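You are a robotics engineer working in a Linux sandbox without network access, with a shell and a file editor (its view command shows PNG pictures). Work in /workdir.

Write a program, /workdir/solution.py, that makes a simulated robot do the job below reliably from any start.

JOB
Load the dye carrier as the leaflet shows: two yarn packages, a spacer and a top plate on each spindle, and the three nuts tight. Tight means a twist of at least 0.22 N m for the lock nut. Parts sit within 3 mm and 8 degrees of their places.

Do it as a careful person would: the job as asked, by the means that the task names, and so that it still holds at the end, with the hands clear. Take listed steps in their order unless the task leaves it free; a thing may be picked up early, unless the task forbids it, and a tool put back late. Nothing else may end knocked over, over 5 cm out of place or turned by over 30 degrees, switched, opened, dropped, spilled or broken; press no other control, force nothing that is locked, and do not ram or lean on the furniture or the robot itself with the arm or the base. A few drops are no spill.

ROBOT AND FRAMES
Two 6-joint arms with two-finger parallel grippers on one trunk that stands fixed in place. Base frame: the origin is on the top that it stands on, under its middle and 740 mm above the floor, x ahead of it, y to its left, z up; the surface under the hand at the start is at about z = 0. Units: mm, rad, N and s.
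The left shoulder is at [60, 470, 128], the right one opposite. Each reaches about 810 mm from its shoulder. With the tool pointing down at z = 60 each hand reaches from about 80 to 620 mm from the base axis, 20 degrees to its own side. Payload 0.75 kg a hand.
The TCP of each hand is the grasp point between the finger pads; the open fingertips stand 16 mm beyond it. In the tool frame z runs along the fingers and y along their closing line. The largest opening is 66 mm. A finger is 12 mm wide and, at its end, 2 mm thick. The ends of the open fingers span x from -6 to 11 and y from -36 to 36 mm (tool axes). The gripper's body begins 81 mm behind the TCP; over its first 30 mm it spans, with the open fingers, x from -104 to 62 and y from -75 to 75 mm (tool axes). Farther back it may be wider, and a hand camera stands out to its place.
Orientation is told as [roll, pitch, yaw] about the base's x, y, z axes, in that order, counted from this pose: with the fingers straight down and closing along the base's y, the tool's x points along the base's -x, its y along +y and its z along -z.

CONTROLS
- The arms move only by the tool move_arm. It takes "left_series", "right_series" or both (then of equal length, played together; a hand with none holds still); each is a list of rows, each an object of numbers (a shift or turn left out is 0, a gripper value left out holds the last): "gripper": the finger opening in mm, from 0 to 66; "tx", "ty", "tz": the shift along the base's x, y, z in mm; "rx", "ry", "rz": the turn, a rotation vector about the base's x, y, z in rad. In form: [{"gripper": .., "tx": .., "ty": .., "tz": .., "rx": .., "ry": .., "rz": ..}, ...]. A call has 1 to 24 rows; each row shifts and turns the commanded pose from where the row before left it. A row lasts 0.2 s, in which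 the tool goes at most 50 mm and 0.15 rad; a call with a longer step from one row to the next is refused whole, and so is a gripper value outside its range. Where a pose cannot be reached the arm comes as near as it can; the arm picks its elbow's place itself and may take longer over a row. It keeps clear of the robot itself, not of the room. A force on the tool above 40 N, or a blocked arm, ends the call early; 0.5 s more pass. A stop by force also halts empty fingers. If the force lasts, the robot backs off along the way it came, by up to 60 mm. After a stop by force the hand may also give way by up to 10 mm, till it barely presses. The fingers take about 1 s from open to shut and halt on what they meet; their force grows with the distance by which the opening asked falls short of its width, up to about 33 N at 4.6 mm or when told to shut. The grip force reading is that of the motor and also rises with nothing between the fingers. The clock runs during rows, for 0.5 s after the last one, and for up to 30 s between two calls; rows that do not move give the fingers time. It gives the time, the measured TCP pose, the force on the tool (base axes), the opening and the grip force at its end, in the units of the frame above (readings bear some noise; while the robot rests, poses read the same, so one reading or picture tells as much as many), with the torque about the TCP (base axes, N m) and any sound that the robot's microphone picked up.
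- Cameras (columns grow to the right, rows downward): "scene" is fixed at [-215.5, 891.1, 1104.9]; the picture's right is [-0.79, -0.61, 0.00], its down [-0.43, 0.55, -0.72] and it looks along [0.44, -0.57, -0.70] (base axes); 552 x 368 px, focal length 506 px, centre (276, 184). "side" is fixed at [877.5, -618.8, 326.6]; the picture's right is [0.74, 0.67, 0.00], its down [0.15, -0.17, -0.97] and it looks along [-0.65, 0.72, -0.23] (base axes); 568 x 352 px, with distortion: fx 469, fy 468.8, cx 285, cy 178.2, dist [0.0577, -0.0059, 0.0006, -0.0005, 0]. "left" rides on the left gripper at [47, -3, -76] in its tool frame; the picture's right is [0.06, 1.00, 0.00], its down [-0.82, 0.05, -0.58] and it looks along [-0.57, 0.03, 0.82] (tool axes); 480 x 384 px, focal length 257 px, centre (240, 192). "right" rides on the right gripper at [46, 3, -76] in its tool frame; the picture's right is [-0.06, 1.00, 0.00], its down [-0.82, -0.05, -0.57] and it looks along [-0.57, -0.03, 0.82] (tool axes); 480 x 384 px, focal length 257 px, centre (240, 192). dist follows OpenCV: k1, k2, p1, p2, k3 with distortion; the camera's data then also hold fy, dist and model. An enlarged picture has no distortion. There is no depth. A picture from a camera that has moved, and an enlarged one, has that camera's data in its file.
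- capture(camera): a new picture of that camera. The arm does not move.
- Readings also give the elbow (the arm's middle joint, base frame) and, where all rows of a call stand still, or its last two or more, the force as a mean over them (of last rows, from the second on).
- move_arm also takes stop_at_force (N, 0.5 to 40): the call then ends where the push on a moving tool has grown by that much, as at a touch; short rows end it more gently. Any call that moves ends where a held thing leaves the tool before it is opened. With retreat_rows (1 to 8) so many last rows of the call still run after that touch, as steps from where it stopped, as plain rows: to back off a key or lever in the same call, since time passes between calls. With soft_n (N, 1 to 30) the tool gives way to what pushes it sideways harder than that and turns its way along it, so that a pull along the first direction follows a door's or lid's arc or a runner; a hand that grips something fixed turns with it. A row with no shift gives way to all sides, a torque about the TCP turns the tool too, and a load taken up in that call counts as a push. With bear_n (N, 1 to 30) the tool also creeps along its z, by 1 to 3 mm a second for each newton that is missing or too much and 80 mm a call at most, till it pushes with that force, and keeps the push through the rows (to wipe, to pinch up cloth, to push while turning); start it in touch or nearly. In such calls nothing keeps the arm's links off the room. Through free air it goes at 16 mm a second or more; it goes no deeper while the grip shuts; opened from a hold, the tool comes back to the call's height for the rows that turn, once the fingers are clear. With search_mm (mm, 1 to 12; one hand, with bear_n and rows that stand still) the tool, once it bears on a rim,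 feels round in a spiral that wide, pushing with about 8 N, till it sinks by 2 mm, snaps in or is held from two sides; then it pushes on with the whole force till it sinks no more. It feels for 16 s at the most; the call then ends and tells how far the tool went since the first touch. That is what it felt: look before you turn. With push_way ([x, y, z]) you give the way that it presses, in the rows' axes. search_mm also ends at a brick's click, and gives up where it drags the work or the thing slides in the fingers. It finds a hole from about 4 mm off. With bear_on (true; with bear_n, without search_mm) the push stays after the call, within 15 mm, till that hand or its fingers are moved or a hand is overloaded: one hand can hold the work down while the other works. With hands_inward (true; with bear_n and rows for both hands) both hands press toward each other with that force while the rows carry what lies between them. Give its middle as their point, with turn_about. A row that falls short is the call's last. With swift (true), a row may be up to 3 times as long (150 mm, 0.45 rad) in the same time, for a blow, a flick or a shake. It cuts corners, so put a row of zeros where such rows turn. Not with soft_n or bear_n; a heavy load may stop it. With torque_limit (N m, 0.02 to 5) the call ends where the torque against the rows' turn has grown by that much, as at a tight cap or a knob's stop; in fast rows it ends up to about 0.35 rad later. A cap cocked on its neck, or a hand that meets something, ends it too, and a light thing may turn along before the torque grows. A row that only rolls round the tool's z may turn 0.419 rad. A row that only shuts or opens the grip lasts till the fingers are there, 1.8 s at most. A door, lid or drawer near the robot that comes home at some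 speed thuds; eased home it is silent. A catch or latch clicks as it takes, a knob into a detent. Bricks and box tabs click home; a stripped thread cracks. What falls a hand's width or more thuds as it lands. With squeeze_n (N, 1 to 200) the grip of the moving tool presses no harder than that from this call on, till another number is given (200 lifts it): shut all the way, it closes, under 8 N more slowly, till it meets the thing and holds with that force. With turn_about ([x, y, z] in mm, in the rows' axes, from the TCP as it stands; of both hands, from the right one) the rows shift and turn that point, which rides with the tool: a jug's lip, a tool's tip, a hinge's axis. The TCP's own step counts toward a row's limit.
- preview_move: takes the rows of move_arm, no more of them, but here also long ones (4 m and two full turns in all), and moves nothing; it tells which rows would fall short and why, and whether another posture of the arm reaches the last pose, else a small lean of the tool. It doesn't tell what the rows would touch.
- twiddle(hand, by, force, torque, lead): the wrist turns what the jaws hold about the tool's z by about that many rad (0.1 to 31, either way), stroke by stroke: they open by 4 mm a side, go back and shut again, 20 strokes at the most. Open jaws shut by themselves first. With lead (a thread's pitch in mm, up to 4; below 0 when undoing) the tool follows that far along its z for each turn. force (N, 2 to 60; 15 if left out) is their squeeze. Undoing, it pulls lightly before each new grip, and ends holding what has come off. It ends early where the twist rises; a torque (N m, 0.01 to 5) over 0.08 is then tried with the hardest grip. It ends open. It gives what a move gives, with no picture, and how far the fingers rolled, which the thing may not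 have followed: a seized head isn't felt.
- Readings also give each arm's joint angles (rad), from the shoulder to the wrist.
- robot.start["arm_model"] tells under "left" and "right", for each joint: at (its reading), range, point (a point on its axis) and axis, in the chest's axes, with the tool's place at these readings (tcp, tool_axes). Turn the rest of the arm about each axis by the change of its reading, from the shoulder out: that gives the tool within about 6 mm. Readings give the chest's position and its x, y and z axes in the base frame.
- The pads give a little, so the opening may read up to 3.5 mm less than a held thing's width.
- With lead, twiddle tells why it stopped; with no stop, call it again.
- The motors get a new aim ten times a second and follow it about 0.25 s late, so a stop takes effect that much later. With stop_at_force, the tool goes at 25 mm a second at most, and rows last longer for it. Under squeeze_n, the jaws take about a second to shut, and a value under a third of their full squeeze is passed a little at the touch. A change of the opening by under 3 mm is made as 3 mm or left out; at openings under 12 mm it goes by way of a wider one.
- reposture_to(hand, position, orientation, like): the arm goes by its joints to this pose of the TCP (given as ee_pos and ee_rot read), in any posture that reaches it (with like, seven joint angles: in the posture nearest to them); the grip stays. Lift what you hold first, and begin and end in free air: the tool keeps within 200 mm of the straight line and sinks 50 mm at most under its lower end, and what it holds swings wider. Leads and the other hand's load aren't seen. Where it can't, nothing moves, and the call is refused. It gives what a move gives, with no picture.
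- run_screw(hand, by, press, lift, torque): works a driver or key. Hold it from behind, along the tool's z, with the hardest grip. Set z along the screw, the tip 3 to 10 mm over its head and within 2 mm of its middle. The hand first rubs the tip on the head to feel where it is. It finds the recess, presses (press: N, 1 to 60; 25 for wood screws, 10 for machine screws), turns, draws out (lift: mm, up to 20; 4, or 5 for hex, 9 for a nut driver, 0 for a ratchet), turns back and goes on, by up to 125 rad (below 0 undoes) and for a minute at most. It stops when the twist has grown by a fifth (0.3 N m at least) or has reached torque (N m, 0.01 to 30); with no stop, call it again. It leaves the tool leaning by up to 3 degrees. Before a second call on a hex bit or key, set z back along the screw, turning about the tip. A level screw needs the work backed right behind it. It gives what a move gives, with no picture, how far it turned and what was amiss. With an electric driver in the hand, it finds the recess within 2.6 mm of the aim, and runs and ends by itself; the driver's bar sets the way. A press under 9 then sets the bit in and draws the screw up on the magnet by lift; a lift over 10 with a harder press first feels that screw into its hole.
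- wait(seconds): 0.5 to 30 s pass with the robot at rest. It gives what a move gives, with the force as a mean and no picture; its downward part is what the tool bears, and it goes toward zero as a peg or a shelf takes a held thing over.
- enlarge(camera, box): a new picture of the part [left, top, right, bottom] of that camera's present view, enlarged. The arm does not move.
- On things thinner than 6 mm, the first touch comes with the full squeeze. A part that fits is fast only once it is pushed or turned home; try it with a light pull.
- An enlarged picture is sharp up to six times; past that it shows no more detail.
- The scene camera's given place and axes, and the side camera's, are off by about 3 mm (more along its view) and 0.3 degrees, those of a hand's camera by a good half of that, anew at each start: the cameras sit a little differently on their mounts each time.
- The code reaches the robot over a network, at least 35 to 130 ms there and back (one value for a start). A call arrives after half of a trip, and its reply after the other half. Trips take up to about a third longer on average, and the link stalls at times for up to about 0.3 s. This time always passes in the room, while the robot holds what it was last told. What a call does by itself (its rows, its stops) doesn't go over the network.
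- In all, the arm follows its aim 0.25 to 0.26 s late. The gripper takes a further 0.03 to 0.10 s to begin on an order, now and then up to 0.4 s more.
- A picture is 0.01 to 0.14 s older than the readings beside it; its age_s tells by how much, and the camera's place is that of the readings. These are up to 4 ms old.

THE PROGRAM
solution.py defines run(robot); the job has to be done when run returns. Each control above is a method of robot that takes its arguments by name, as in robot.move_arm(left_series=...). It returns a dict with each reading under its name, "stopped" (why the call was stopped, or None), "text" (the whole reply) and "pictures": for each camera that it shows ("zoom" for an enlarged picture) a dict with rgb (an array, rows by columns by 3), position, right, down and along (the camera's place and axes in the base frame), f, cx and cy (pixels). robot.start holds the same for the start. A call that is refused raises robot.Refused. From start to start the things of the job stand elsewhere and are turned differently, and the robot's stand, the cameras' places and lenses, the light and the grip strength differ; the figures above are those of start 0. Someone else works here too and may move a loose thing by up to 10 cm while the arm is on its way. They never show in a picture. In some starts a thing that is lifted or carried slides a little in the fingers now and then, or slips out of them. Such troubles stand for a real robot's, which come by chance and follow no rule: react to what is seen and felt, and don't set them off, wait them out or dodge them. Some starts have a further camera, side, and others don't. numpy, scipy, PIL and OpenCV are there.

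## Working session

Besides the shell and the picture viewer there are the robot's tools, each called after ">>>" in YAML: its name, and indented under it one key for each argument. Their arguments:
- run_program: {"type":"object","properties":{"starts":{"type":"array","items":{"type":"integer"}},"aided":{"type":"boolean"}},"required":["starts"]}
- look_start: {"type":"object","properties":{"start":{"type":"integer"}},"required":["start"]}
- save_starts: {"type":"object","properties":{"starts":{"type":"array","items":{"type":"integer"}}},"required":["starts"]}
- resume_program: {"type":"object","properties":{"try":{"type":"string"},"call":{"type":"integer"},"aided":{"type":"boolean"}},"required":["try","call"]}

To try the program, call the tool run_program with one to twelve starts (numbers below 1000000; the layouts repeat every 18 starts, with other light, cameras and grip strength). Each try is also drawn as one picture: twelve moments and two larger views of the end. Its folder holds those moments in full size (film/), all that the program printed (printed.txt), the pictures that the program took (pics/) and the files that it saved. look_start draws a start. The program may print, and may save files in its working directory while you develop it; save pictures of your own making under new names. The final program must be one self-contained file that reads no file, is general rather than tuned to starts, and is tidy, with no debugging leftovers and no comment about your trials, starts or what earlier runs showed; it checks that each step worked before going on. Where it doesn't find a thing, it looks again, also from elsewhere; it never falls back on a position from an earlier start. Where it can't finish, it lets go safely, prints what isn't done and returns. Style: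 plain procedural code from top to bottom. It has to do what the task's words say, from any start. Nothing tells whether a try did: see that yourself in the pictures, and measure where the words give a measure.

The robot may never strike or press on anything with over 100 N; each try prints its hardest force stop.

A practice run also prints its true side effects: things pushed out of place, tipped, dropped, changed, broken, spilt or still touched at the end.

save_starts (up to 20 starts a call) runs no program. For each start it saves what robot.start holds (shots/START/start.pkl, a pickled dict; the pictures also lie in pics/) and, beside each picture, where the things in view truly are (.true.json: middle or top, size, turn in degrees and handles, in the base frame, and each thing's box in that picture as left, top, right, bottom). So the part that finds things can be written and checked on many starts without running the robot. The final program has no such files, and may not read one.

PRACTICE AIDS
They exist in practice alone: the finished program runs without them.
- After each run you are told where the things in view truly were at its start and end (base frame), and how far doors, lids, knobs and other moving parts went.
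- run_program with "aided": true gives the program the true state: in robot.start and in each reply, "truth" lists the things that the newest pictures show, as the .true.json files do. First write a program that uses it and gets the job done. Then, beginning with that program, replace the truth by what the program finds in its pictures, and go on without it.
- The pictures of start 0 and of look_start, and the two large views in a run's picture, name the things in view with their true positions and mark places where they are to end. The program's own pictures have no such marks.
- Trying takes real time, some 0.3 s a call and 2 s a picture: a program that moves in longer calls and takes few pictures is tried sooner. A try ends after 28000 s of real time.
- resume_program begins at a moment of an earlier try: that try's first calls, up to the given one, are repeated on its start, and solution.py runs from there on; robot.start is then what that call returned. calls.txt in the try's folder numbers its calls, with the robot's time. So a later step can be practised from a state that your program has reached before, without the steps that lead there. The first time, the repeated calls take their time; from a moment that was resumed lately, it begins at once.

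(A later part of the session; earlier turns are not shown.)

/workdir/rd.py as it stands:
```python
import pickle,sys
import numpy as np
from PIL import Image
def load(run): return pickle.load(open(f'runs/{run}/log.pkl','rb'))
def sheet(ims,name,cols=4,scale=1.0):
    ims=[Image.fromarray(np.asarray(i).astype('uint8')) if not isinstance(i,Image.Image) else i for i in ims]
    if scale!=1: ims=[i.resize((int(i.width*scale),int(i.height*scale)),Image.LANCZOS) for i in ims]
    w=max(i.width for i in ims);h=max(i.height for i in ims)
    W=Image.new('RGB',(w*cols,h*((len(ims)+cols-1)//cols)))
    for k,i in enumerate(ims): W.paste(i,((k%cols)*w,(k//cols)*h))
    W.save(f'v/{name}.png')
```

>>> run_program:
  starts: [60008,70001,80015,90009]

```text
start 60008: the program ran to its end; ended at 1595 s after 1139 calls; force stops 0; side effects: none; picture: runs/035_start60008/film.png
truly, at the start (base frame, mm): dye carrier middle [284.0, -2.0, 90.0], turned -8.0 degrees; cotton package middle [488.0, 342.0, 36.0], turned -173.0 degrees; spacer middle [348.0, -187.0, 10.0], turned 70.0 degrees; polyester package middle [305.0, 403.0, 23.0], turned -171.0 degrees; top plate middle [467.0, -180.0, 12.0], turned -90.0 degrees; cotton package middle [235.0, 301.0, 32.0], turned 77.0 degrees; spacer middle [385.0, -260.0, 10.0], turned -90.0 degrees; polyester package middle [381.0, 253.0, 27.0], turned -6.0 degrees; top plate middle [467.0, -260.0, 12.0], turned -90.0 degrees; cotton package middle [358.0, 159.0, 35.0], turned -150.0 degrees; spacer middle [385.0, -340.0, 10.0], turned -90.0 degrees; polyester package middle [383.0, 355.0, 28.0], turned 1.0 degrees; top plate middle [467.0, -340.0, 12.0], turned -90.0 degrees; lock nut middle [243.0, -206.0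, 10.0], turned -36.0 degrees; lock nut middle [303.0, -260.0, 13.0], turned -90.0 degrees; lock nut middle [219.0, -433.0, 8.0], turned 50.0 degrees
truly, at the end (base frame, mm): dye carrier middle [283.0, -3.0, 90.0], turned -7.0 degrees; cotton package middle [290.0, 55.0, 62.0], turned 178.0 degrees; spacer middle [329.0, -37.0, 97.0], turned 64.0 degrees; polyester package middle [230.0, -26.0, 124.0], turned 142.0 degrees; top plate middle [330.0, -37.0, 153.0], turned -88.0 degrees; cotton package middle [230.0, -26.0, 62.0], turned -172.0 degrees; spacer middle [290.0, 55.0, 97.0], turned 83.0 degrees; polyester package middle [289.0, 55.0, 124.0], turned -7.0 degrees; top plate middle [290.0, 55.0, 153.0], turned 77.0 degrees; cotton package middle [330.0, -36.0, 62.0], turned -107.0 degrees; spacer middle [230.0, -26.0, 97.0], turned 81.0 degrees; polyester package middle [329.0, -37.0, 124.0], turned -28.0 degrees; top plate middle [230.0, -26.0, 153.0], turned 86.0 degrees; lock nut middle [290.0, 55.0, 167.0], turned -177.0 degrees; lock nut middle [330.0, -37.0, 167.0], turned -129.0 degrees; lock nut middle [230.0, -26.0, 167.0], turned -107.0 degrees
The carrier is loaded. The nuts are tight at 0.41, 0.30 and 0.38 N m.

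start 70001: the program ran to its end; ended at 1417 s after 812 calls; force stops 0; side effects: none; picture: runs/035_start70001/film.png
truly, at the start (base frame, mm): dye carrier middle [345.0, -12.0, 90.0], turned -91.0 degrees; cotton package middle [411.0, 353.0, 35.0], turned -84.0 degrees; spacer middle [389.0, -177.0, 10.0], turned -91.0 degrees; polyester package middle [270.0, 405.0, 24.0], turned -114.0 degrees; top plate middle [471.0, -179.0, 12.0], turned -91.0 degrees; cotton package middle [274.0, 303.0, 35.0], turned -42.0 degrees; spacer middle [388.0, -257.0, 10.0], turned -91.0 degrees; polyester package middle [420.0, 271.0, 27.0], turned -84.0 degrees; top plate middle [470.0, -259.0, 12.0], turned -91.0 degrees; cotton package middle [429.0, 188.0, 35.0], turned -84.0 degrees; spacer middle [386.0, -337.0, 10.0], turned -91.0 degrees; polyester package middle [282.0, 153.0, 28.0], turned 132.0 degrees; top plate middle [468.0, -339.0, 12.0], turned -91.0 degrees; lock nut middle [285.0, -188.0, 13.0], turned 45.0 degrees; lock nut middle [327.0, -341.0, 13.0], turned -52.0 degrees; lock nut middle [217.0, -330.0, 8.0], turned -134.0 degrees
truly, at the end (base frame, mm): dye carrier middle [348.0, -19.0, 90.0], turned -97.0 degrees; cotton package middle [313.0, -66.0, 62.0], turned 175.0 degrees; spacer middle [405.0, -26.0, 97.0], turned -115.0 degrees; polyester package middle [324.0, 34.0, 124.0], turned 44.0 degrees; top plate middle [406.0, -26.0, 153.0], turned -106.0 degrees; cotton package middle [325.0, 34.0, 62.0], turned -93.0 degrees; spacer middle [325.0, 35.0, 97.0], turned -40.0 degrees; polyester package middle [406.0, -26.0, 124.0], turned -95.0 degrees; top plate middle [325.0, 35.0, 153.0], turned 42.0 degrees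; cotton package middle [405.0, -27.0, 62.0], turned -89.0 degrees; spacer middle [313.0, -65.0, 97.0], turned 5.0 degrees; polyester package middle [313.0, -65.0, 124.0], turned -126.0 degrees; top plate middle [313.0, -66.0, 153.0], turned 58.0 degrees; lock nut middle [405.0, -26.0, 167.0], turned -64.0 degrees; lock nut middle [313.0, -65.0, 167.0], turned 50.0 degrees; lock nut middle [325.0, 34.0, 167.0], turned 47.0 degrees
The carrier is loaded. The nuts are tight at 0.38, 0.36 and 0.36 N m.

start 80015: the program ran to its end; ended at 1443 s after 885 calls; force stops 1, the hardest at 41 N; side effects: none; picture: runs/035_start80015/film.png
truly, at the start (base frame, mm): dye carrier middle [412.0, -5.0, 90.0], turned -100.0 degrees; cotton package middle [410.0, 372.0, 36.0], turned -37.0 degrees; spacer middle [385.0, -180.0, 10.0], turned -90.0 degrees; polyester package middle [236.0, 387.0, 24.0], turned 133.0 degrees; top plate middle [467.0, -180.0, 12.0], turned -90.0 degrees; cotton package middle [237.0, 274.0, 32.0], turned 32.0 degrees; spacer middle [385.0, -260.0, 10.0], turned -90.0 degrees; polyester package middle [450.0, 267.0, 27.0], turned -92.0 degrees; top plate middle [467.0, -260.0, 12.0], turned -90.0 degrees; cotton package middle [406.0, 197.0, 35.0], turned 83.0 degrees; spacer middle [354.0, -354.0, 10.0], turned 127.0 degrees; polyester package middle [486.0, 179.0, 27.0], turned -2.0 degrees; top plate middle [467.0, -340.0, 12.0], turned -90.0 degrees; lock nut middle [243.0, -256.0, 10.0], turned -149.0 degrees; lock nut middle [326.0, -163.0, 13.0], turned -11.0 degrees; lock nut middle [196.0, -399.0, 8.0], turned -141.0 degrees
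truly, at the end (base frame, mm): dye carrier middle [413.0, -8.0, 90.0], turned -103.0 degrees; cotton package middle [373.0, -50.0, 62.0], turned -50.0 degrees; spacer middle [469.0, -20.0, 97.0], turned -122.0 degrees; polyester package middle [470.0, -20.0, 124.0], turned -101.0 degrees; top plate middle [469.0, -20.0, 153.0], turned -61.0 degrees; cotton package middle [469.0, -20.0, 62.0], turned 178.0 degrees; spacer middle [395.0, 48.0, 97.0], turned -39.0 degrees; polyester package middle [373.0, -51.0, 124.0], turned -99.0 degrees; top plate middle [396.0, 47.0, 153.0], turned -35.0 degrees; cotton package middle [396.0, 47.0, 62.0], turned 48.0 degrees; spacer middle [374.0, -50.0, 97.0], turned -94.0 degrees; polyester package middle [395.0, 48.0, 124.0], turned -58.0 degrees; top plate middle [373.0, -51.0, 153.0], turned -24.0 degrees; lock nut middle [373.0, -50.0, 167.0], turned -11.0 degrees; lock nut middle [469.0, -20.0, 167.0], turned 41.0 degrees; lock nut middle [396.0, 48.0, 167.0], turned 26.0 degrees
The carrier is loaded. The nuts are tight at 0.40, 0.39 and 0.39 N m.

start 90009: the program ran to its end; ended at 1783 s after 1110 calls; force stops 0; side effects: none; picture: runs/035_start90009/film.png
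truly, at the start (base frame, mm): dye carrier middle [409.0, 0.0, 90.0], turned -81.0 degrees; cotton package middle [480.0, 367.0, 35.0], turned 42.0 degrees; spacer middle [385.0, -180.0, 10.0], turned -90.0 degrees; polyester package middle [268.0, 365.0, 28.0], turned -58.0 degrees; top plate middle [467.0, -180.0, 12.0], turned -90.0 degrees; cotton package middle [323.0, 271.0, 35.0], turned -88.0 degrees; spacer middle [385.0, -260.0, 10.0], turned -90.0 degrees; polyester package middle [443.0, 276.0, 27.0], turned -88.0 degrees; top plate middle [467.0, -260.0, 12.0], turned -90.0 degrees; cotton package middle [446.0, 193.0, 35.0], turned -88.0 degrees; spacer middle [354.0, -359.0, 10.0], turned -28.0 degrees; polyester package middle [387.0, 380.0, 28.0], turned -165.0 degrees; top plate middle [467.0, -340.0, 12.0], turned -90.0 degrees; lock nut middle [306.0, -157.0, 13.0], turned 62.0 degrees; lock nut middle [324.0, -238.0, 13.0], turned -138.0 degrees; lock nut middle [197.0, -300.0, 8.0], turned 29.0 degrees
truly, at the end (base frame, mm): dye carrier middle [412.0, 6.0, 90.0], turned -75.0 degrees; cotton package middle [372.0, 46.0, 62.0], turned -24.0 degrees; spacer middle [468.0, 20.0, 97.0], turned -102.0 degrees; polyester package middle [396.0, -50.0, 124.0], turned 132.0 degrees; top plate middle [469.0, 20.0, 153.0], turned -109.0 degrees; cotton package middle [397.0, -50.0, 62.0], turned 114.0 degrees; spacer middle [397.0, -50.0, 97.0], turned -94.0 degrees; polyester package middle [371.0, 47.0, 124.0], turned -148.0 degrees; top plate middle [371.0, 47.0, 153.0], turned 65.0 degrees; cotton package middle [468.0, 20.0, 62.0], turned -62.0 degrees; spacer middle [371.0, 46.0, 97.0], turned 150.0 degrees; polyester package middle [468.0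, 20.0, 124.0], turned -158.0 degrees; top plate middle [397.0, -51.0, 153.0], turned 58.0 degrees; lock nut middle [371.0, 47.0, 167.0], turned 19.0 degrees; lock nut middle [397.0, -50.0, 167.0], turned 176.0 degrees; lock nut middle [468.0, 20.0, 167.0], turned -149.0 degrees
The carrier is loaded. The nuts are tight at 0.30, 0.31 and 0.34 N m.
```

```bash
cd /workdir; ls runs/035_start80015 | head; cat t_end.py; head -5 runs/035_start80015/calls.txt; grep -n -i "stop\|force" runs/035_start80015/calls.txt | head
```

```text
calls.txt
film
film.png
pics
printed.txt
solution.py
import json,glob,os,re
import numpy as np
from PIL import Image,ImageDraw
from rd import sheet
ims=[]
for run in sorted(glob.glob('runs/03[2-9]_*')):
    C=[l.split() for l in open(run+'/calls.txt')]; C=[(int(c[0]),float(c[1]),c[3]) for c in C]
    code=''.join({'move_arm':'m','reposture_to':'r','wait':'w','capture':'c','enlarge':'z'}[c[2]] for c in C)
    lastz=code.rfind('z')
    cut=[C[i][0] for i in range(1,lastz) if code[i:i+2]=='mr' and C[i+1][1]-C[i][1]<1.0]
    surveys=[m.start() for m in re.finditer(r'(r{1,3}wc){5,}',code)]
    picks=[m.start() for m in re.finditer(r'rm?wcmwcm+',code[:lastz])]
    print(run[5:],'last zoom',lastz,'cut short',cut,'surveys at',surveys,'picks',len(picks))
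    im=Image.open(sorted(glob.glob(run+'/film/*.png'))[-1]).convert('RGB'); ImageDraw.Draw(im).text((4,4),run[9:],fill='red'); ims.append(im)
sheet(ims,'ends',cols=4,scale=0.75)
1 1.1 s wait
2 1.1 s capture
3 2.3 s wait
4 2.4 s capture
5 4.6 s reposture_to
```

View /workdir/runs/035_start80015/film.png

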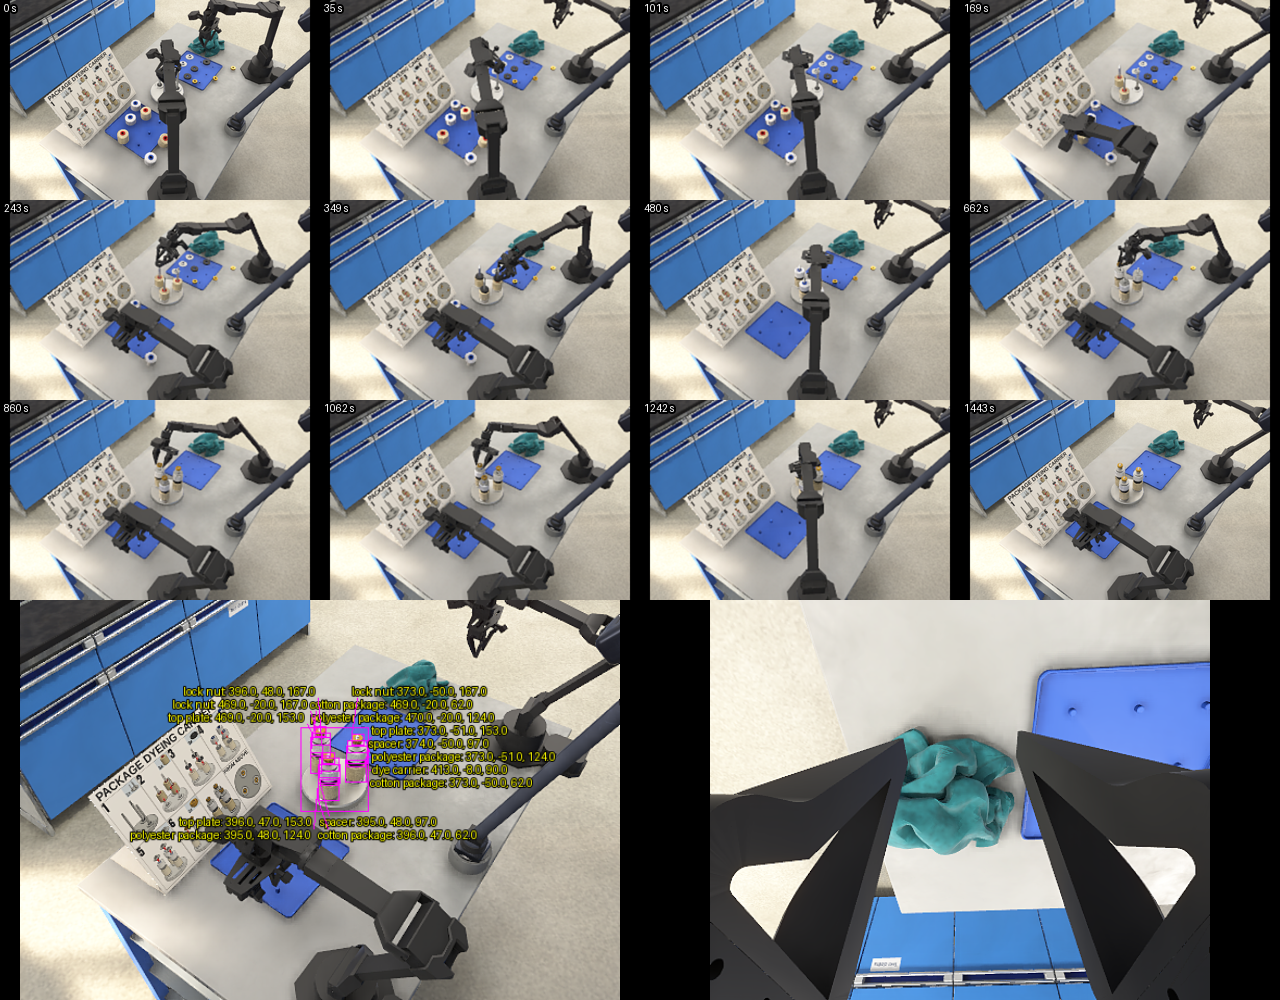

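```bash
cd /workdir; export PYTHONPATH=$PYTHONPATH:/workdir OMP_NUM_THREADS=1; sed -i "s#runs/03\[2-9\]_\*#runs/03[5-9]_*#" t_end.py; python3 t_end.py; cat t_pics.py
```

```text
035_start60008 last zoom 765 cut short [447] surveys at [4, 241, 451, 699] picks 22
035_start70001 last zoom 489 cut short [] surveys at [4] picks 11
035_start80015 last zoom 558 cut short [] surveys at [4] picks 15
035_start90009 last zoom 593 cut short [292] surveys at [4, 216, 297] picks 15
import sys,glob,json
from PIL import Image,ImageDraw
from rd import sheet
import numpy as np
run='runs/'+sys.argv[1]
C=[l.split() for l in open(run+'/calls.txt')]
pc=[int(c[0]) for c in C if c[3] in('capture','enlarge')]
F=[f for f in sorted(glob.glob(run+'/pics/*.png')) if not f.split('/')[-1].startswith('000')]
print(len(pc),len(F),F[:3])
ims=[]
for a in sys.argv[2:]:
    f=F[pc.index(int(a))];im=Image.open(f).convert('RGB');j=json.load(open(f[:-3]+'json'))
    print(a,f.split('/')[-1],np.round(j['position']),np.round(j['along'],2))
    ImageDraw.Draw(im).text((4,4),a,fill='red');ims.append(im)
sheet(ims,'pics',cols=4)
```

>>> run_program:
  starts: [100005,110010,120013]

```text
start 100005: the program ran to its end; ended at 1857 s after 1093 calls; force stops 0; side effects: none; picture: runs/036_start100005/film.png
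truly, at the start (base frame, mm): dye carrier middle [422.0, -15.0, 90.0], turned -92.0 degrees; cotton package middle [445.0, 333.0, 35.0], turned -90.0 degrees; spacer middle [407.0, -186.0, 10.0], turned -89.0 degrees; polyester package middle [213.0, 390.0, 22.0], turned -136.0 degrees; top plate middle [489.0, -184.0, 12.0], turned -89.0 degrees; cotton package middle [283.0, 245.0, 35.0], turned -37.0 degrees; spacer middle [408.0, -266.0, 10.0], turned -89.0 degrees; polyester package middle [445.0, 250.0, 27.0], turned -90.0 degrees; top plate middle [490.0, -264.0, 12.0], turned -89.0 degrees; cotton package middle [445.0, 167.0, 35.0], turned -90.0 degrees; spacer middle [410.0, -346.0, 10.0], turned -89.0 degrees; polyester package middle [369.0, 169.0, 27.0], turned -176.0 degrees; top plate middle [492.0, -344.0, 12.0], turned -89.0 degrees; lock nut middle [294.0, -191.0, 13.0], turned -27.0 degrees; lock nut middle [242.0, -282.0, 8.0], turned 2.0 degrees; lock nut middle [174.0, -306.0, 8.0], turned 96.0 degrees
truly, at the end (base frame, mm): dye carrier middle [426.0, -16.0, 90.0], turned -94.0 degrees; cotton package middle [485.0, -20.0, 62.0], turned -64.0 degrees; spacer middle [484.0, -21.0, 97.0], turned -117.0 degrees; polyester package middle [393.0, -64.0, 124.0], turned -6.0 degrees; top plate middle [485.0, -21.0, 153.0], turned -54.0 degrees; cotton package middle [401.0, 36.0, 62.0], turned -15.0 degrees; spacer middle [402.0, 36.0, 97.0], turned -12.0 degrees; polyester package middle [484.0, -20.0, 124.0], turned -63.0 degrees; top plate middle [401.0, 36.0, 153.0], turned -40.0 degrees; cotton package middle [394.0, -64.0, 62.0], turned -175.0 degrees; spacer middle [394.0, -64.0, 97.0], turned -20.0 degrees; polyester package middle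 [401.0, 36.0, 124.0], turned -160.0 degrees; top plate middle [393.0, -64.0, 153.0], turned -2.0 degrees; lock nut middle [401.0, 36.0, 167.0], turned -11.0 degrees; lock nut middle [484.0, -21.0, 167.0], turned -162.0 degrees; lock nut middle [393.0, -64.0, 167.0], turned -152.0 degrees
The carrier is loaded. The nuts are tight at 0.38, 0.43 and 0.43 N m.

start 110010: the program ran to its end; ended at 1611 s after 1005 calls; force stops 0; side effects: none; picture: runs/036_start110010/film.png
truly, at the start (base frame, mm): dye carrier middle [198.0, -14.0, 90.0], turned 5.0 degrees; cotton package middle [341.0, 343.0, 35.0], turned -87.0 degrees; spacer middle [285.0, -180.0, 10.0], turned -90.0 degrees; polyester package middle [216.0, 402.0, 24.0], turned 129.0 degrees; top plate middle [367.0, -180.0, 12.0], turned -90.0 degrees; cotton package middle [244.0, 304.0, 35.0], turned 67.0 degrees; spacer middle [285.0, -260.0, 10.0], turned -90.0 degrees; polyester package middle [141.0, 180.0, 24.0], turned -26.0 degrees; top plate middle [367.0, -260.0, 12.0], turned -90.0 degrees; cotton package middle [307.0, 220.0, 35.0], turned 26.0 degrees; spacer middle [285.0, -340.0, 10.0], turned -90.0 degrees; polyester package middle [231.0, 170.0, 27.0], turned -87.0 degrees; top plate middle [367.0, -340.0, 12.0], turned -90.0 degrees; lock nut middle [227.0, -159.0, 13.0], turned -77.0 degrees; lock nut middle [203.0, -260.0, 13.0], turned -90.0 degrees; lock nut middle [94.0, -346.0, 8.0], turned -165.0 degrees
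truly, at the end (base frame, mm): dye carrier middle [200.0, -14.0, 90.0], turned 5.0 degrees; cotton package middle [196.0, 44.0, 62.0], turned -111.0 degrees; spacer middle [253.0, -39.0, 97.0], turned -115.0 degrees; polyester package middle [152.0, -47.0, 124.0], turned -156.0 degrees; top plate middle [253.0, -39.0, 153.0], turned -98.0 degrees; cotton package middle [153.0, -47.0, 62.0], turned 3.0 degrees; spacer middle [195.0, 44.0, 97.0], turned 150.0 degrees; polyester package middle [253.0, -39.0, 124.0], turned 19.0 degrees; top plate middle [196.0, 44.0, 153.0], turned 97.0 degrees; cotton package middle [253.0, -39.0, 62.0], turned 26.0 degrees; spacer middle [153.0, -46.0, 97.0], turned 167.0 degrees; polyester package middle [195.0, 44.0, 124.0], turned -66.0 degrees; top plate middle [153.0, -47.0, 153.0], turned 109.0 degrees; lock nut middle [253.0, -39.0, 167.0], turned -135.0 degrees; lock nut middle [195.0, 44.0, 167.0], turned 124.0 degrees; lock nut middle [153.0, -47.0, 167.0], turned -102.0 degrees
The carrier is loaded. The nuts are tight at 0.42, 0.37 and 0.41 N m.

start 120013: the program ran to its end; ended at 1688 s after 1132 calls; force stops 0; side effects: none; picture: runs/036_start120013/film.png
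truly, at the start (base frame, mm): dye carrier middle [353.0, -46.0, 90.0], turned 173.0 degrees; cotton package middle [445.0, 283.0, 35.0], turned -90.0 degrees; spacer middle [385.0, -230.0, 10.0], turned -90.0 degrees; polyester package middle [208.0, 264.0, 22.0], turned 82.0 degrees; top plate middle [467.0, -230.0, 12.0], turned -90.0 degrees; cotton package middle [347.0, 225.0, 35.0], turned -139.0 degrees; spacer middle [385.0, -310.0, 10.0], turned -90.0 degrees; polyester package middle [445.0, 200.0, 27.0], turned -90.0 degrees; top plate middle [467.0, -310.0, 12.0], turned -90.0 degrees; cotton package middle [445.0, 117.0, 35.0], turned -90.0 degrees; spacer middle [385.0, -390.0, 10.0], turned -90.0 degrees; polyester package middle [281.0, 121.0, 28.0], turned 79.0 degrees; top plate middle [467.0, -390.0, 12.0], turned -90.0 degrees; lock nut middle [321.0, -201.0, 13.0], turned -33.0 degrees; lock nut middle [304.0, -275.0, 13.0], turned 152.0 degrees; lock nut middle [192.0, -370.0, 8.0], turned 105.0 degrees
truly, at the end (base frame, mm): dye carrier middle [350.0, -49.0, 90.0], turned 175.0 degrees; cotton package middle [302.0, -16.0, 62.0], turned -153.0 degrees; spacer middle [403.0, -24.0, 97.0], turned -86.0 degrees; polyester package middle [302.0, -16.0, 124.0], turned -68.0 degrees; top plate middle [402.0, -25.0, 153.0], turned -39.0 degrees; cotton package middle [346.0, -107.0, 62.0], turned 91.0 degrees; spacer middle [302.0, -16.0, 97.0], turned -22.0 degrees; polyester package middle [402.0, -24.0, 124.0], turned -134.0 degrees; top plate middle [302.0, -17.0, 153.0], turned -24.0 degrees; cotton package middle [403.0, -24.0, 62.0], turned -109.0 degrees; spacer middle [345.0, -107.0, 97.0], turned 60.0 degrees; polyester package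 middle [344.0, -107.0, 124.0], turned 177.0 degrees; top plate middle [345.0, -107.0, 153.0], turned 36.0 degrees; lock nut middle [345.0, -107.0, 167.0], turned -100.0 degrees; lock nut middle [402.0, -24.0, 176.0], turned -157.0 degrees; lock nut middle [302.0, -16.0, 167.0], turned -64.0 degrees
Not done: 1 x nut not tightened
```

```bash
cd /workdir; export PYTHONPATH=$PYTHONPATH:/workdir OMP_NUM_THREADS=1; python3 t_end.py; python3 - <<'E'
C=[l.split() for l in open('runs/036_start120013/calls.txt')]; C=[(int(c[0]),float(c[1]),c[3]) for c in C]
code=''.join({'move_arm':'m','reposture_to':'r','wait':'w','capture':'c','enlarge':'z'}[c[2]] for c in C)
z=code.rfind('z')
for i in range(z//50*50,len(code),50): print(i+1,C[i][1],code[i:i+50])
E
```

```text
035_start60008 last zoom 765 cut short [447] surveys at [4, 241, 451, 699] picks 22
035_start70001 last zoom 489 cut short [] surveys at [4] picks 11
035_start80015 last zoom 558 cut short [] surveys at [4] picks 15
035_start90009 last zoom 593 cut short [292] surveys at [4, 216, 297] picks 15
036_start100005 last zoom 653 cut short [319] surveys at [4, 323, 507, 588] picks 14
036_start110010 last zoom 647 cut short [] surveys at [4, 206, 531, 586] picks 16
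036_start120013 last zoom 515 cut short [] surveys at [4, 546, 591, 636, 681, 726, 771, 816, 861] picks 13
501 704.6 zmwzmwzmwzmwzmwzmwcmmwcrrmwcmwcmwcmmwcmmwcmmwcrwcr
551 782.2 wcrwcrwcrwcrrwcrwcrwcrwcrwcrwcrrmwcmwcmwcrwcrwcrwc
601 863.0 rwcrwcrrwcrwcrwcrwcrwcrwcrrmwcmwcmwcrwcrwcrwcrwcrw
651 944.3 crrwcrwcrwcrwcrwcrwcrrmwcmwcmwcrwcrwcrwcrwcrwcrrwc
701 1028.4 rwcrwcrwcrwcrwcrrmwcmwcmwcrwcrwcrwcrwcrwcrrwcrwcrw
751 1113.7 crwcrwcrwcrrmwcmwcmwcrwcrwcrwcrwcrwcrrwcrwcrwcrwcr
801 1194.1 wcrwcrrmwcmwcmwcrwcrwcrwcrwcrwcrrwcrwcrwcrwcrwcrwc
851 1293.7 rrmwcmwcmwcrwcrwcrwcrwcrwcrrwcrwcrwcrwcrwcrwcrrmwc
901 1376.8 mwcmwcmmwcmmwcmmwcmmwcmmwcmmmmmmmmmmmmmmmmmmmmmwcm
951 1465.1 mmmmmmmmmmmwcmmmmmmmmmmwcmmmmmmmmmmwcmmmmmmmmmmwcm
1001 1511.8 mmmmmmmmmwcmmmmmmmmmmwcmmmmmmmmmmmrmwcmwcmwcmmwcmm
1051 1581.5 wcmmwcmmwcmmwcmmmmmmmmmmmmmmmmmmmmmwcmmmmmmmmmmmmw
1101 1652.8 cmmmmmmmmmmwcmmmmmmmmmmwcmmmmmm
```

View /workdir/runs/036_start120013/film.png

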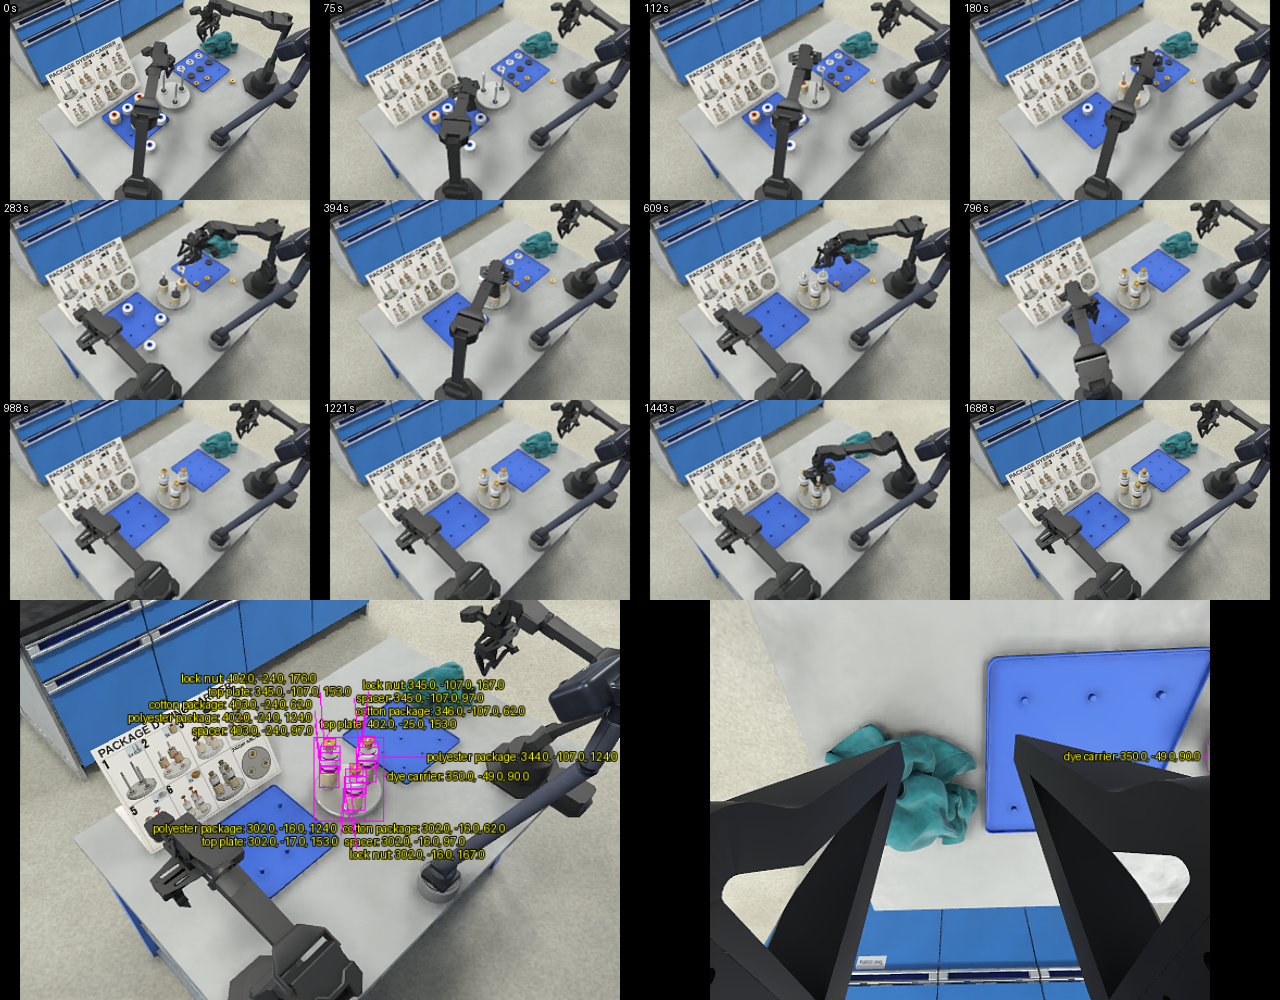

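```bash
cd /workdir; export PYTHONPATH=$PYTHONPATH:/workdir OMP_NUM_THREADS=1; sed -n 522,548p runs/036_start120013/calls.txt | tr '\n' ';'; python3 t_pics.py 036_start120013 528 531 534 538 542 546 585 588 630 633 900 903; cat src/p4_measure.py
```

```text
522 730.4 s wait;523 730.5 s capture;524 733.1 s reposture_to;525 735.2 s reposture_to;526 736.4 s move_arm;527 737.5 s wait;528 737.5 s capture;529 741.4 s move_arm;530 742.4 s wait;531 742.5 s capture;532 746.6 s move_arm;533 747.7 s wait;534 747.7 s capture;535 755.8 s move_arm;536 760.7 s move_arm;537 761.8 s wait;538 761.9 s capture;539 765.4 s move_arm;540 766.7 s move_arm;541 767.8 s wait;542 767.9 s capture;543 771.6 s move_arm;544 776.1 s move_arm;545 777.1 s wait;546 777.2 s capture;547 778.7 s reposture_to;548 779.8 s wait;285 285 ['runs/036_start120013/pics/002_left.png', 'runs/036_start120013/pics/004_right.png', 'runs/036_start120013/pics/009_right.png']
528 506_right.png [ 201. -351.  193.] [-0.02 -0.11 -0.99]
531 509_right.png [285. -82. 335.] [-0.03  0.01 -1.  ]
534 512_zoom.png [307. -38. 305.] [-0.05  0.17 -0.98]
538 515_zoom.png [308. -38. 301.] [-0.05  0.17 -0.98]
542 518_zoom.png [307. -37. 302.] [-0.06  0.18 -0.98]
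546 521_right.png [307. -37. 282.] [-0.06  0.18 -0.98]
585 567_right.png [ 350. -111.  283.] [-0.15  0.02 -0.99]
588 571_right.png [ 352. -112.  312.] [-0.15  0.02 -0.99]
630 618_left.png [330. 299. 375.] [-0.06  0.07 -1.  ]
633 621_left.png [398. 420. 378.] [-0.07  0.07 -1.  ]
900 896_left.png [285. 320. 376.] [-0.06  0.07 -1.  ]
903 899_left.png [353. 440. 378.] [-0.08  0.06 -1.  ]


# ---------------------------------------------------------------- keeping track of things

def look(robot, hand, box=None):
    """A picture from the hand's camera, or an enlarged part of one, once the arm has stopped swaying."""
    take_readings(robot.wait(seconds=0.5))
    if box is None:
        return make_view(hand, robot.capture(camera=hand)['pictures'][hand])
    return make_view(hand, robot.enlarge(camera=hand, box=box)['pictures']['zoom'])


def shows(view, point):
    return sample(view['free'], project(view, point[None])).min() == 1


def set_carrier(middle, yaw):
    WORLD['carrier'] = (middle, yaw)
    WORLD['spindles'] = (middle + spindle_offsets(yaw))[:, :2]
    WORLD['carrier_seen'] = True


def fit_near(views, part, shifts):
    return max((fit_part(views, part['kind'], part['top'], part['axis'], shift, shift, 0.03 + 0.025 * shift)
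                for shift in shifts), key=lambda fit: fit['quality'])


def fit_loose_part(views, part, shifts):
    """A part is taken to stand flat unless a lean fits clearly better. A nut that shows its neck is upside down."""
    leaning = fit_near(views, part, shifts)
    if toppled(part) and toppled(leaning):
        return leaning
    flat = fit_part(views, part['kind'], leaning['top'], UP, 1.5, 2, 0.003)
    note('   flat', flat['quality'], leaning['quality'], leaning['axis'])
    fit = leaning if leaning['quality'] > flat['quality'] + (0.06 if part['kind'] == 'nut' else 0.02) else flat
    if part['kind'] == 'nut':
        frame = turn_onto(UP, fit['axis'])
        neck, in_sight, _ = edge_match(views, UPTURNED_NECK, fit['top'], frame, np.zeros((1, 6)), 1.0)
        note('   neck', neck[0] / max(in_sight, 10))
        if neck[0] > 0.2 * max(in_sight, 10):
            fit.update(top=fit['top'] - 10.5 * fit['axis'], axis=-fit['axis'])
    return fit


def map_loose_parts(views, seen):
    """Keep the best attested parts of each kind, as many as the carrier still lacks."""
    found = []
    for group in clusters(sum(seen, [])):
        top = np.median([sighted_place(sighting) for sighting in group], axis=0)
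        if norm((top - WORLD['carrier'][0])[:2]) > CARRIER_RADIUS:
            showing = [view for view in views if shows(view, top)] or [group[0][0]]
            part = fit_loose_part(showing, {'kind': group[0][1], 'top': top, 'axis': UP}, (3,))
            found.append((part['quality'] * min(len(group), 3), part))
            note('  seen', part['kind'], len(group), part['top'], part['axis'], part['quality'])
    ranked = [part for _, part in sorted(found, key=lambda entry: -entry[0]) if part['quality'] > 0.3]
    WORLD['loose'] = [part for kind in ORDER
                      for part in [part for part in ranked if part['kind'] == kind][:missing(kind)]]


def map_toppled_parts(views, kind):
    """Where too few parts of a kind are clearly seen to stand, look for some that have fallen over."""
    unsure = [part for part in WORLD['loose'] if part['kind'] == kind and part['quality'] < 0.48]
    WORLD['loose'] = [part for part in WORLD['loose'] if part['kind'] != kind or part['quality'] >= 0.48]
    lacking = missing(kind) - sum(part['kind'] == kind for part in WORLD['loose'])
    found = [(part['quality'] + 0.04, part) for part in unsure]
    for spot in bright_spots(views, kind) if lacking else []:
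        showing = [view for view in views if shows(view, spot)]
        if len(showing) > 1:
            part = fit_toppled_part(showing, kind, spot)
            found.append((part['quality'] * min(len(showing) * part['in_sight'] / 2.5, 1), part))
            note('  toppled?', kind, found[-1][0], part['top'], part['axis'])
    taken = []
    for worth, part in sorted(found, key=lambda entry: -entry[0]):
        if worth > 0.32 and all(norm(middle_of(part) - middle_of(other)) > RADIUS[kind] for other in taken):
            taken.append(part)
    WORLD['loose'] += taken[:lacking]


def map_table(views):
    """Note where the cloth lies, where the trays' rims run and which spots of the table are bare."""
    cell, corner = 4, np.array([40, -660])
    grid = np.stack(np.broadcast_arrays(np.arange(corner[0], 620.0, cell)[:, None],
                                        np.arange(corner[1], 660, cell), 8), axis=-1)
    looks = cloth = tray = 0
    for view in views:
        red, green, blue = view['rgb'].transpose(2, 0, 1)
        pixels = project(view, grid)
        looks += sample(view['free'], pixels)
        cloth += sample(view['free'] * ((green > 1.4 * red + 5) & (green > 0.85 * blue)), pixels)
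        tray += sample(view['free'] * (blue > 1.3 * np.maximum(red, green)), pixels)
    cloth, tray = cloth > 0.6 * looks + 0.1, np.uint8(tray > 0.4 * looks + 0.1)
    rims = []
    for contour in cv2.findContours(tray, cv2.RETR_EXTERNAL, cv2.CHAIN_APPROX_SIMPLE)[0]:
        if cv2.contourArea(contour) * cell ** 2 > 150 ** 2:
            box = corner + cell * cv2.boxPoints(cv2.minAreaRect(contour))[:, ::-1]
            rims += [(x, y, 3, 12) for a, b in zip(box, np.roll(box, 1, axis=0)) for x, y in np.linspace(a, b, 60)]
    bare = cv2.erode(np.uint8((looks > 0.9) & ~cloth & (tray == 0) & (grid[..., 0] < 460)), np.ones((25, 25))) > 0
    WORLD['rims'] = np.reshape(rims, (-1, 4))
    WORLD['clutter'] = [(x, y, 15, 60) for x, y, _ in grid[::4, ::4][cloth[::4, ::4]]]
    WORLD['bare'] = grid[::4, ::4][bare[::4, ::4]][:, :2]


def confirmed(view, part, least_quality):
    """Do the edges and the colour of the part's top agree with the picture? A nut's top may glare white."""
    image, _, outer = colour_rings(view, part['kind'])[0]
    if part['kind'] == 'nut':
        green = view['rgb'][..., 1]
        image = np.maximum(image, ramp(green / np.percentile(green, 99.9), 0.88, 0.94))
    pixels = project(view, circle(part['top'], part['axis'], min(outer - 1, 17), 36))
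    free = sample(view['free'], pixels)
    note('  fit', part['kind'], part['top'], part['axis'], part['quality'], (sample(image, pixels) * free).sum() / max(free.sum(), 8))
    return part['quality'] > least_quality and (sample(image, pixels) * free).sum() > 0.5 * max(free.sum(), 8)


def recognised(view, fit, expected, least_quality):
    """Is the fit the expected part? The top of a toppled one may face away, so its edges alone have to do."""
    return confirmed(view, fit, least_quality) or toppled(expected) and fit['quality'] > 0.22


def held_part(hand):
    """The part in the hand, placed in the base frame."""
    tcp, axes = tool_pose(hand)
    held = ARM[hand]['held']
    return {'kind': held['kind'], 'top': tcp + axes @ held['top'], 'axis': axes @ held['axis']}


def held_bottom(hand):
    part = held_part(hand)
    return part['top'] - HEIGHT[part['kind']] * part['axis']


def measure_held(view, shifts=(1.5, 5)):
    """Find how the part sits in the fingers now. False if it isn't seen there."""
    hand, (tcp, axes) = view['hand'], view['tool']
    fit = fit_near([view], held_part(hand), shifts)
    if not recognised(view, fit, held_part(hand), 0.28):
        return False
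    ARM[hand]['held'] = grip_on(fit, tcp, axes)
    return True


def only(view, free):
    return dict(view, free=free, edges=edge_fields(view['rgb'], free))


def past_held_part(view):
    """The view with the held part blanked out."""
    hull = cv2.convexHull(project(view, rim_points(held_part(view['hand']), 1)).astype(np.int32))
    return only(view, cv2.fillConvexPoly(view['free'].copy(), hull, 0))


def track_carrier(view):
    """Correct the carrier's place from a picture. False if it isn't seen near where it was.

    A picture of one spindle says little of the carrier's turn, so a new turn has to fit clearly better.
    """
    middle, yaw, quality = fit_carrier([view], *WORLD['carrier'], 2.5, 0.004)
    for spread in ((3, 0.04), (7, 0.1)):
        if quality < 0.45:
            turned = fit_carrier([view], *WORLD['carrier'], *spread)
            if turned[2] > quality + 0.05:
                middle, yaw, quality = turned
    note('  carrier', middle - WORLD['carrier'][0], np.degrees(yaw - WORLD['carrier'][1]), quality)
    jump = np.linalg.norm((middle + spindle_offsets(yaw))[:, :2] - WORLD['spindles'], axis=1).max()
    found = quality > np.interp(jump, (3, 12), (0.26, 0.38))
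    if found:
        set_carrier(middle, yaw)
    return found


def tip_through_bore(view, index):
    """Where the spindle's tip is seen through the bore of the held part, or None."""
    part = held_part(view['hand'])
    window = view['free'].copy()
    for depth in (1, HEIGHT[part['kind']] - 1):
        rim = circle(part['top'] - depth * part['axis'], part['axis'], BORE[part['kind']] - 0.3, 40)
        window *= cv2.fillConvexPoly(np.zeros_like(window), np.round(project(view, rim)).astype(np.int32), 1)
    through = [only(view, window)]
    below = [part_shape(kind, z=top - SPINDLE_TIP) for kind, top in WORLD['stacks'][index].items()][-1:]
    expected = np.r_[WORLD['spindles'][index], SPINDLE_TIP]
    tip = fit_shape(through, joined([TIP] + below), expected, np.eye(3), [2, 2, 2, 0.005, 0.005, 0], 400)[0]
    rings = ([], [(0, 0, 0, 4), (0, 0, -1, 5)])
    _, _, quality, share = fit_shape(through, rings, tip, np.eye(3), [0.2, 0.2, 1, 0, 0, 0], 80)
    note('  tip', tip - expected, quality, share)
    return tip if quality > 0.3 and share > 0.25 else None


def seen_on_spindle(views, kind, index):
    """Do the pictures show such a part on the spindle?"""
    fits = [fit_part(views, kind, np.r_[WORLD['spindles'][index], height], UP, 0.7, 3, 0.02, 120)
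            for height in np.arange(SEATED_TOP[kind], SPINDLE_TIP + HEIGHT[kind], 8)]
    fit = max(fits, key=lambda fit: fit['quality'])
    note('  on spindle', fit['top'][2], fit['quality'])
    return any(confirmed(view, fit, 0.25) for view in views)
```

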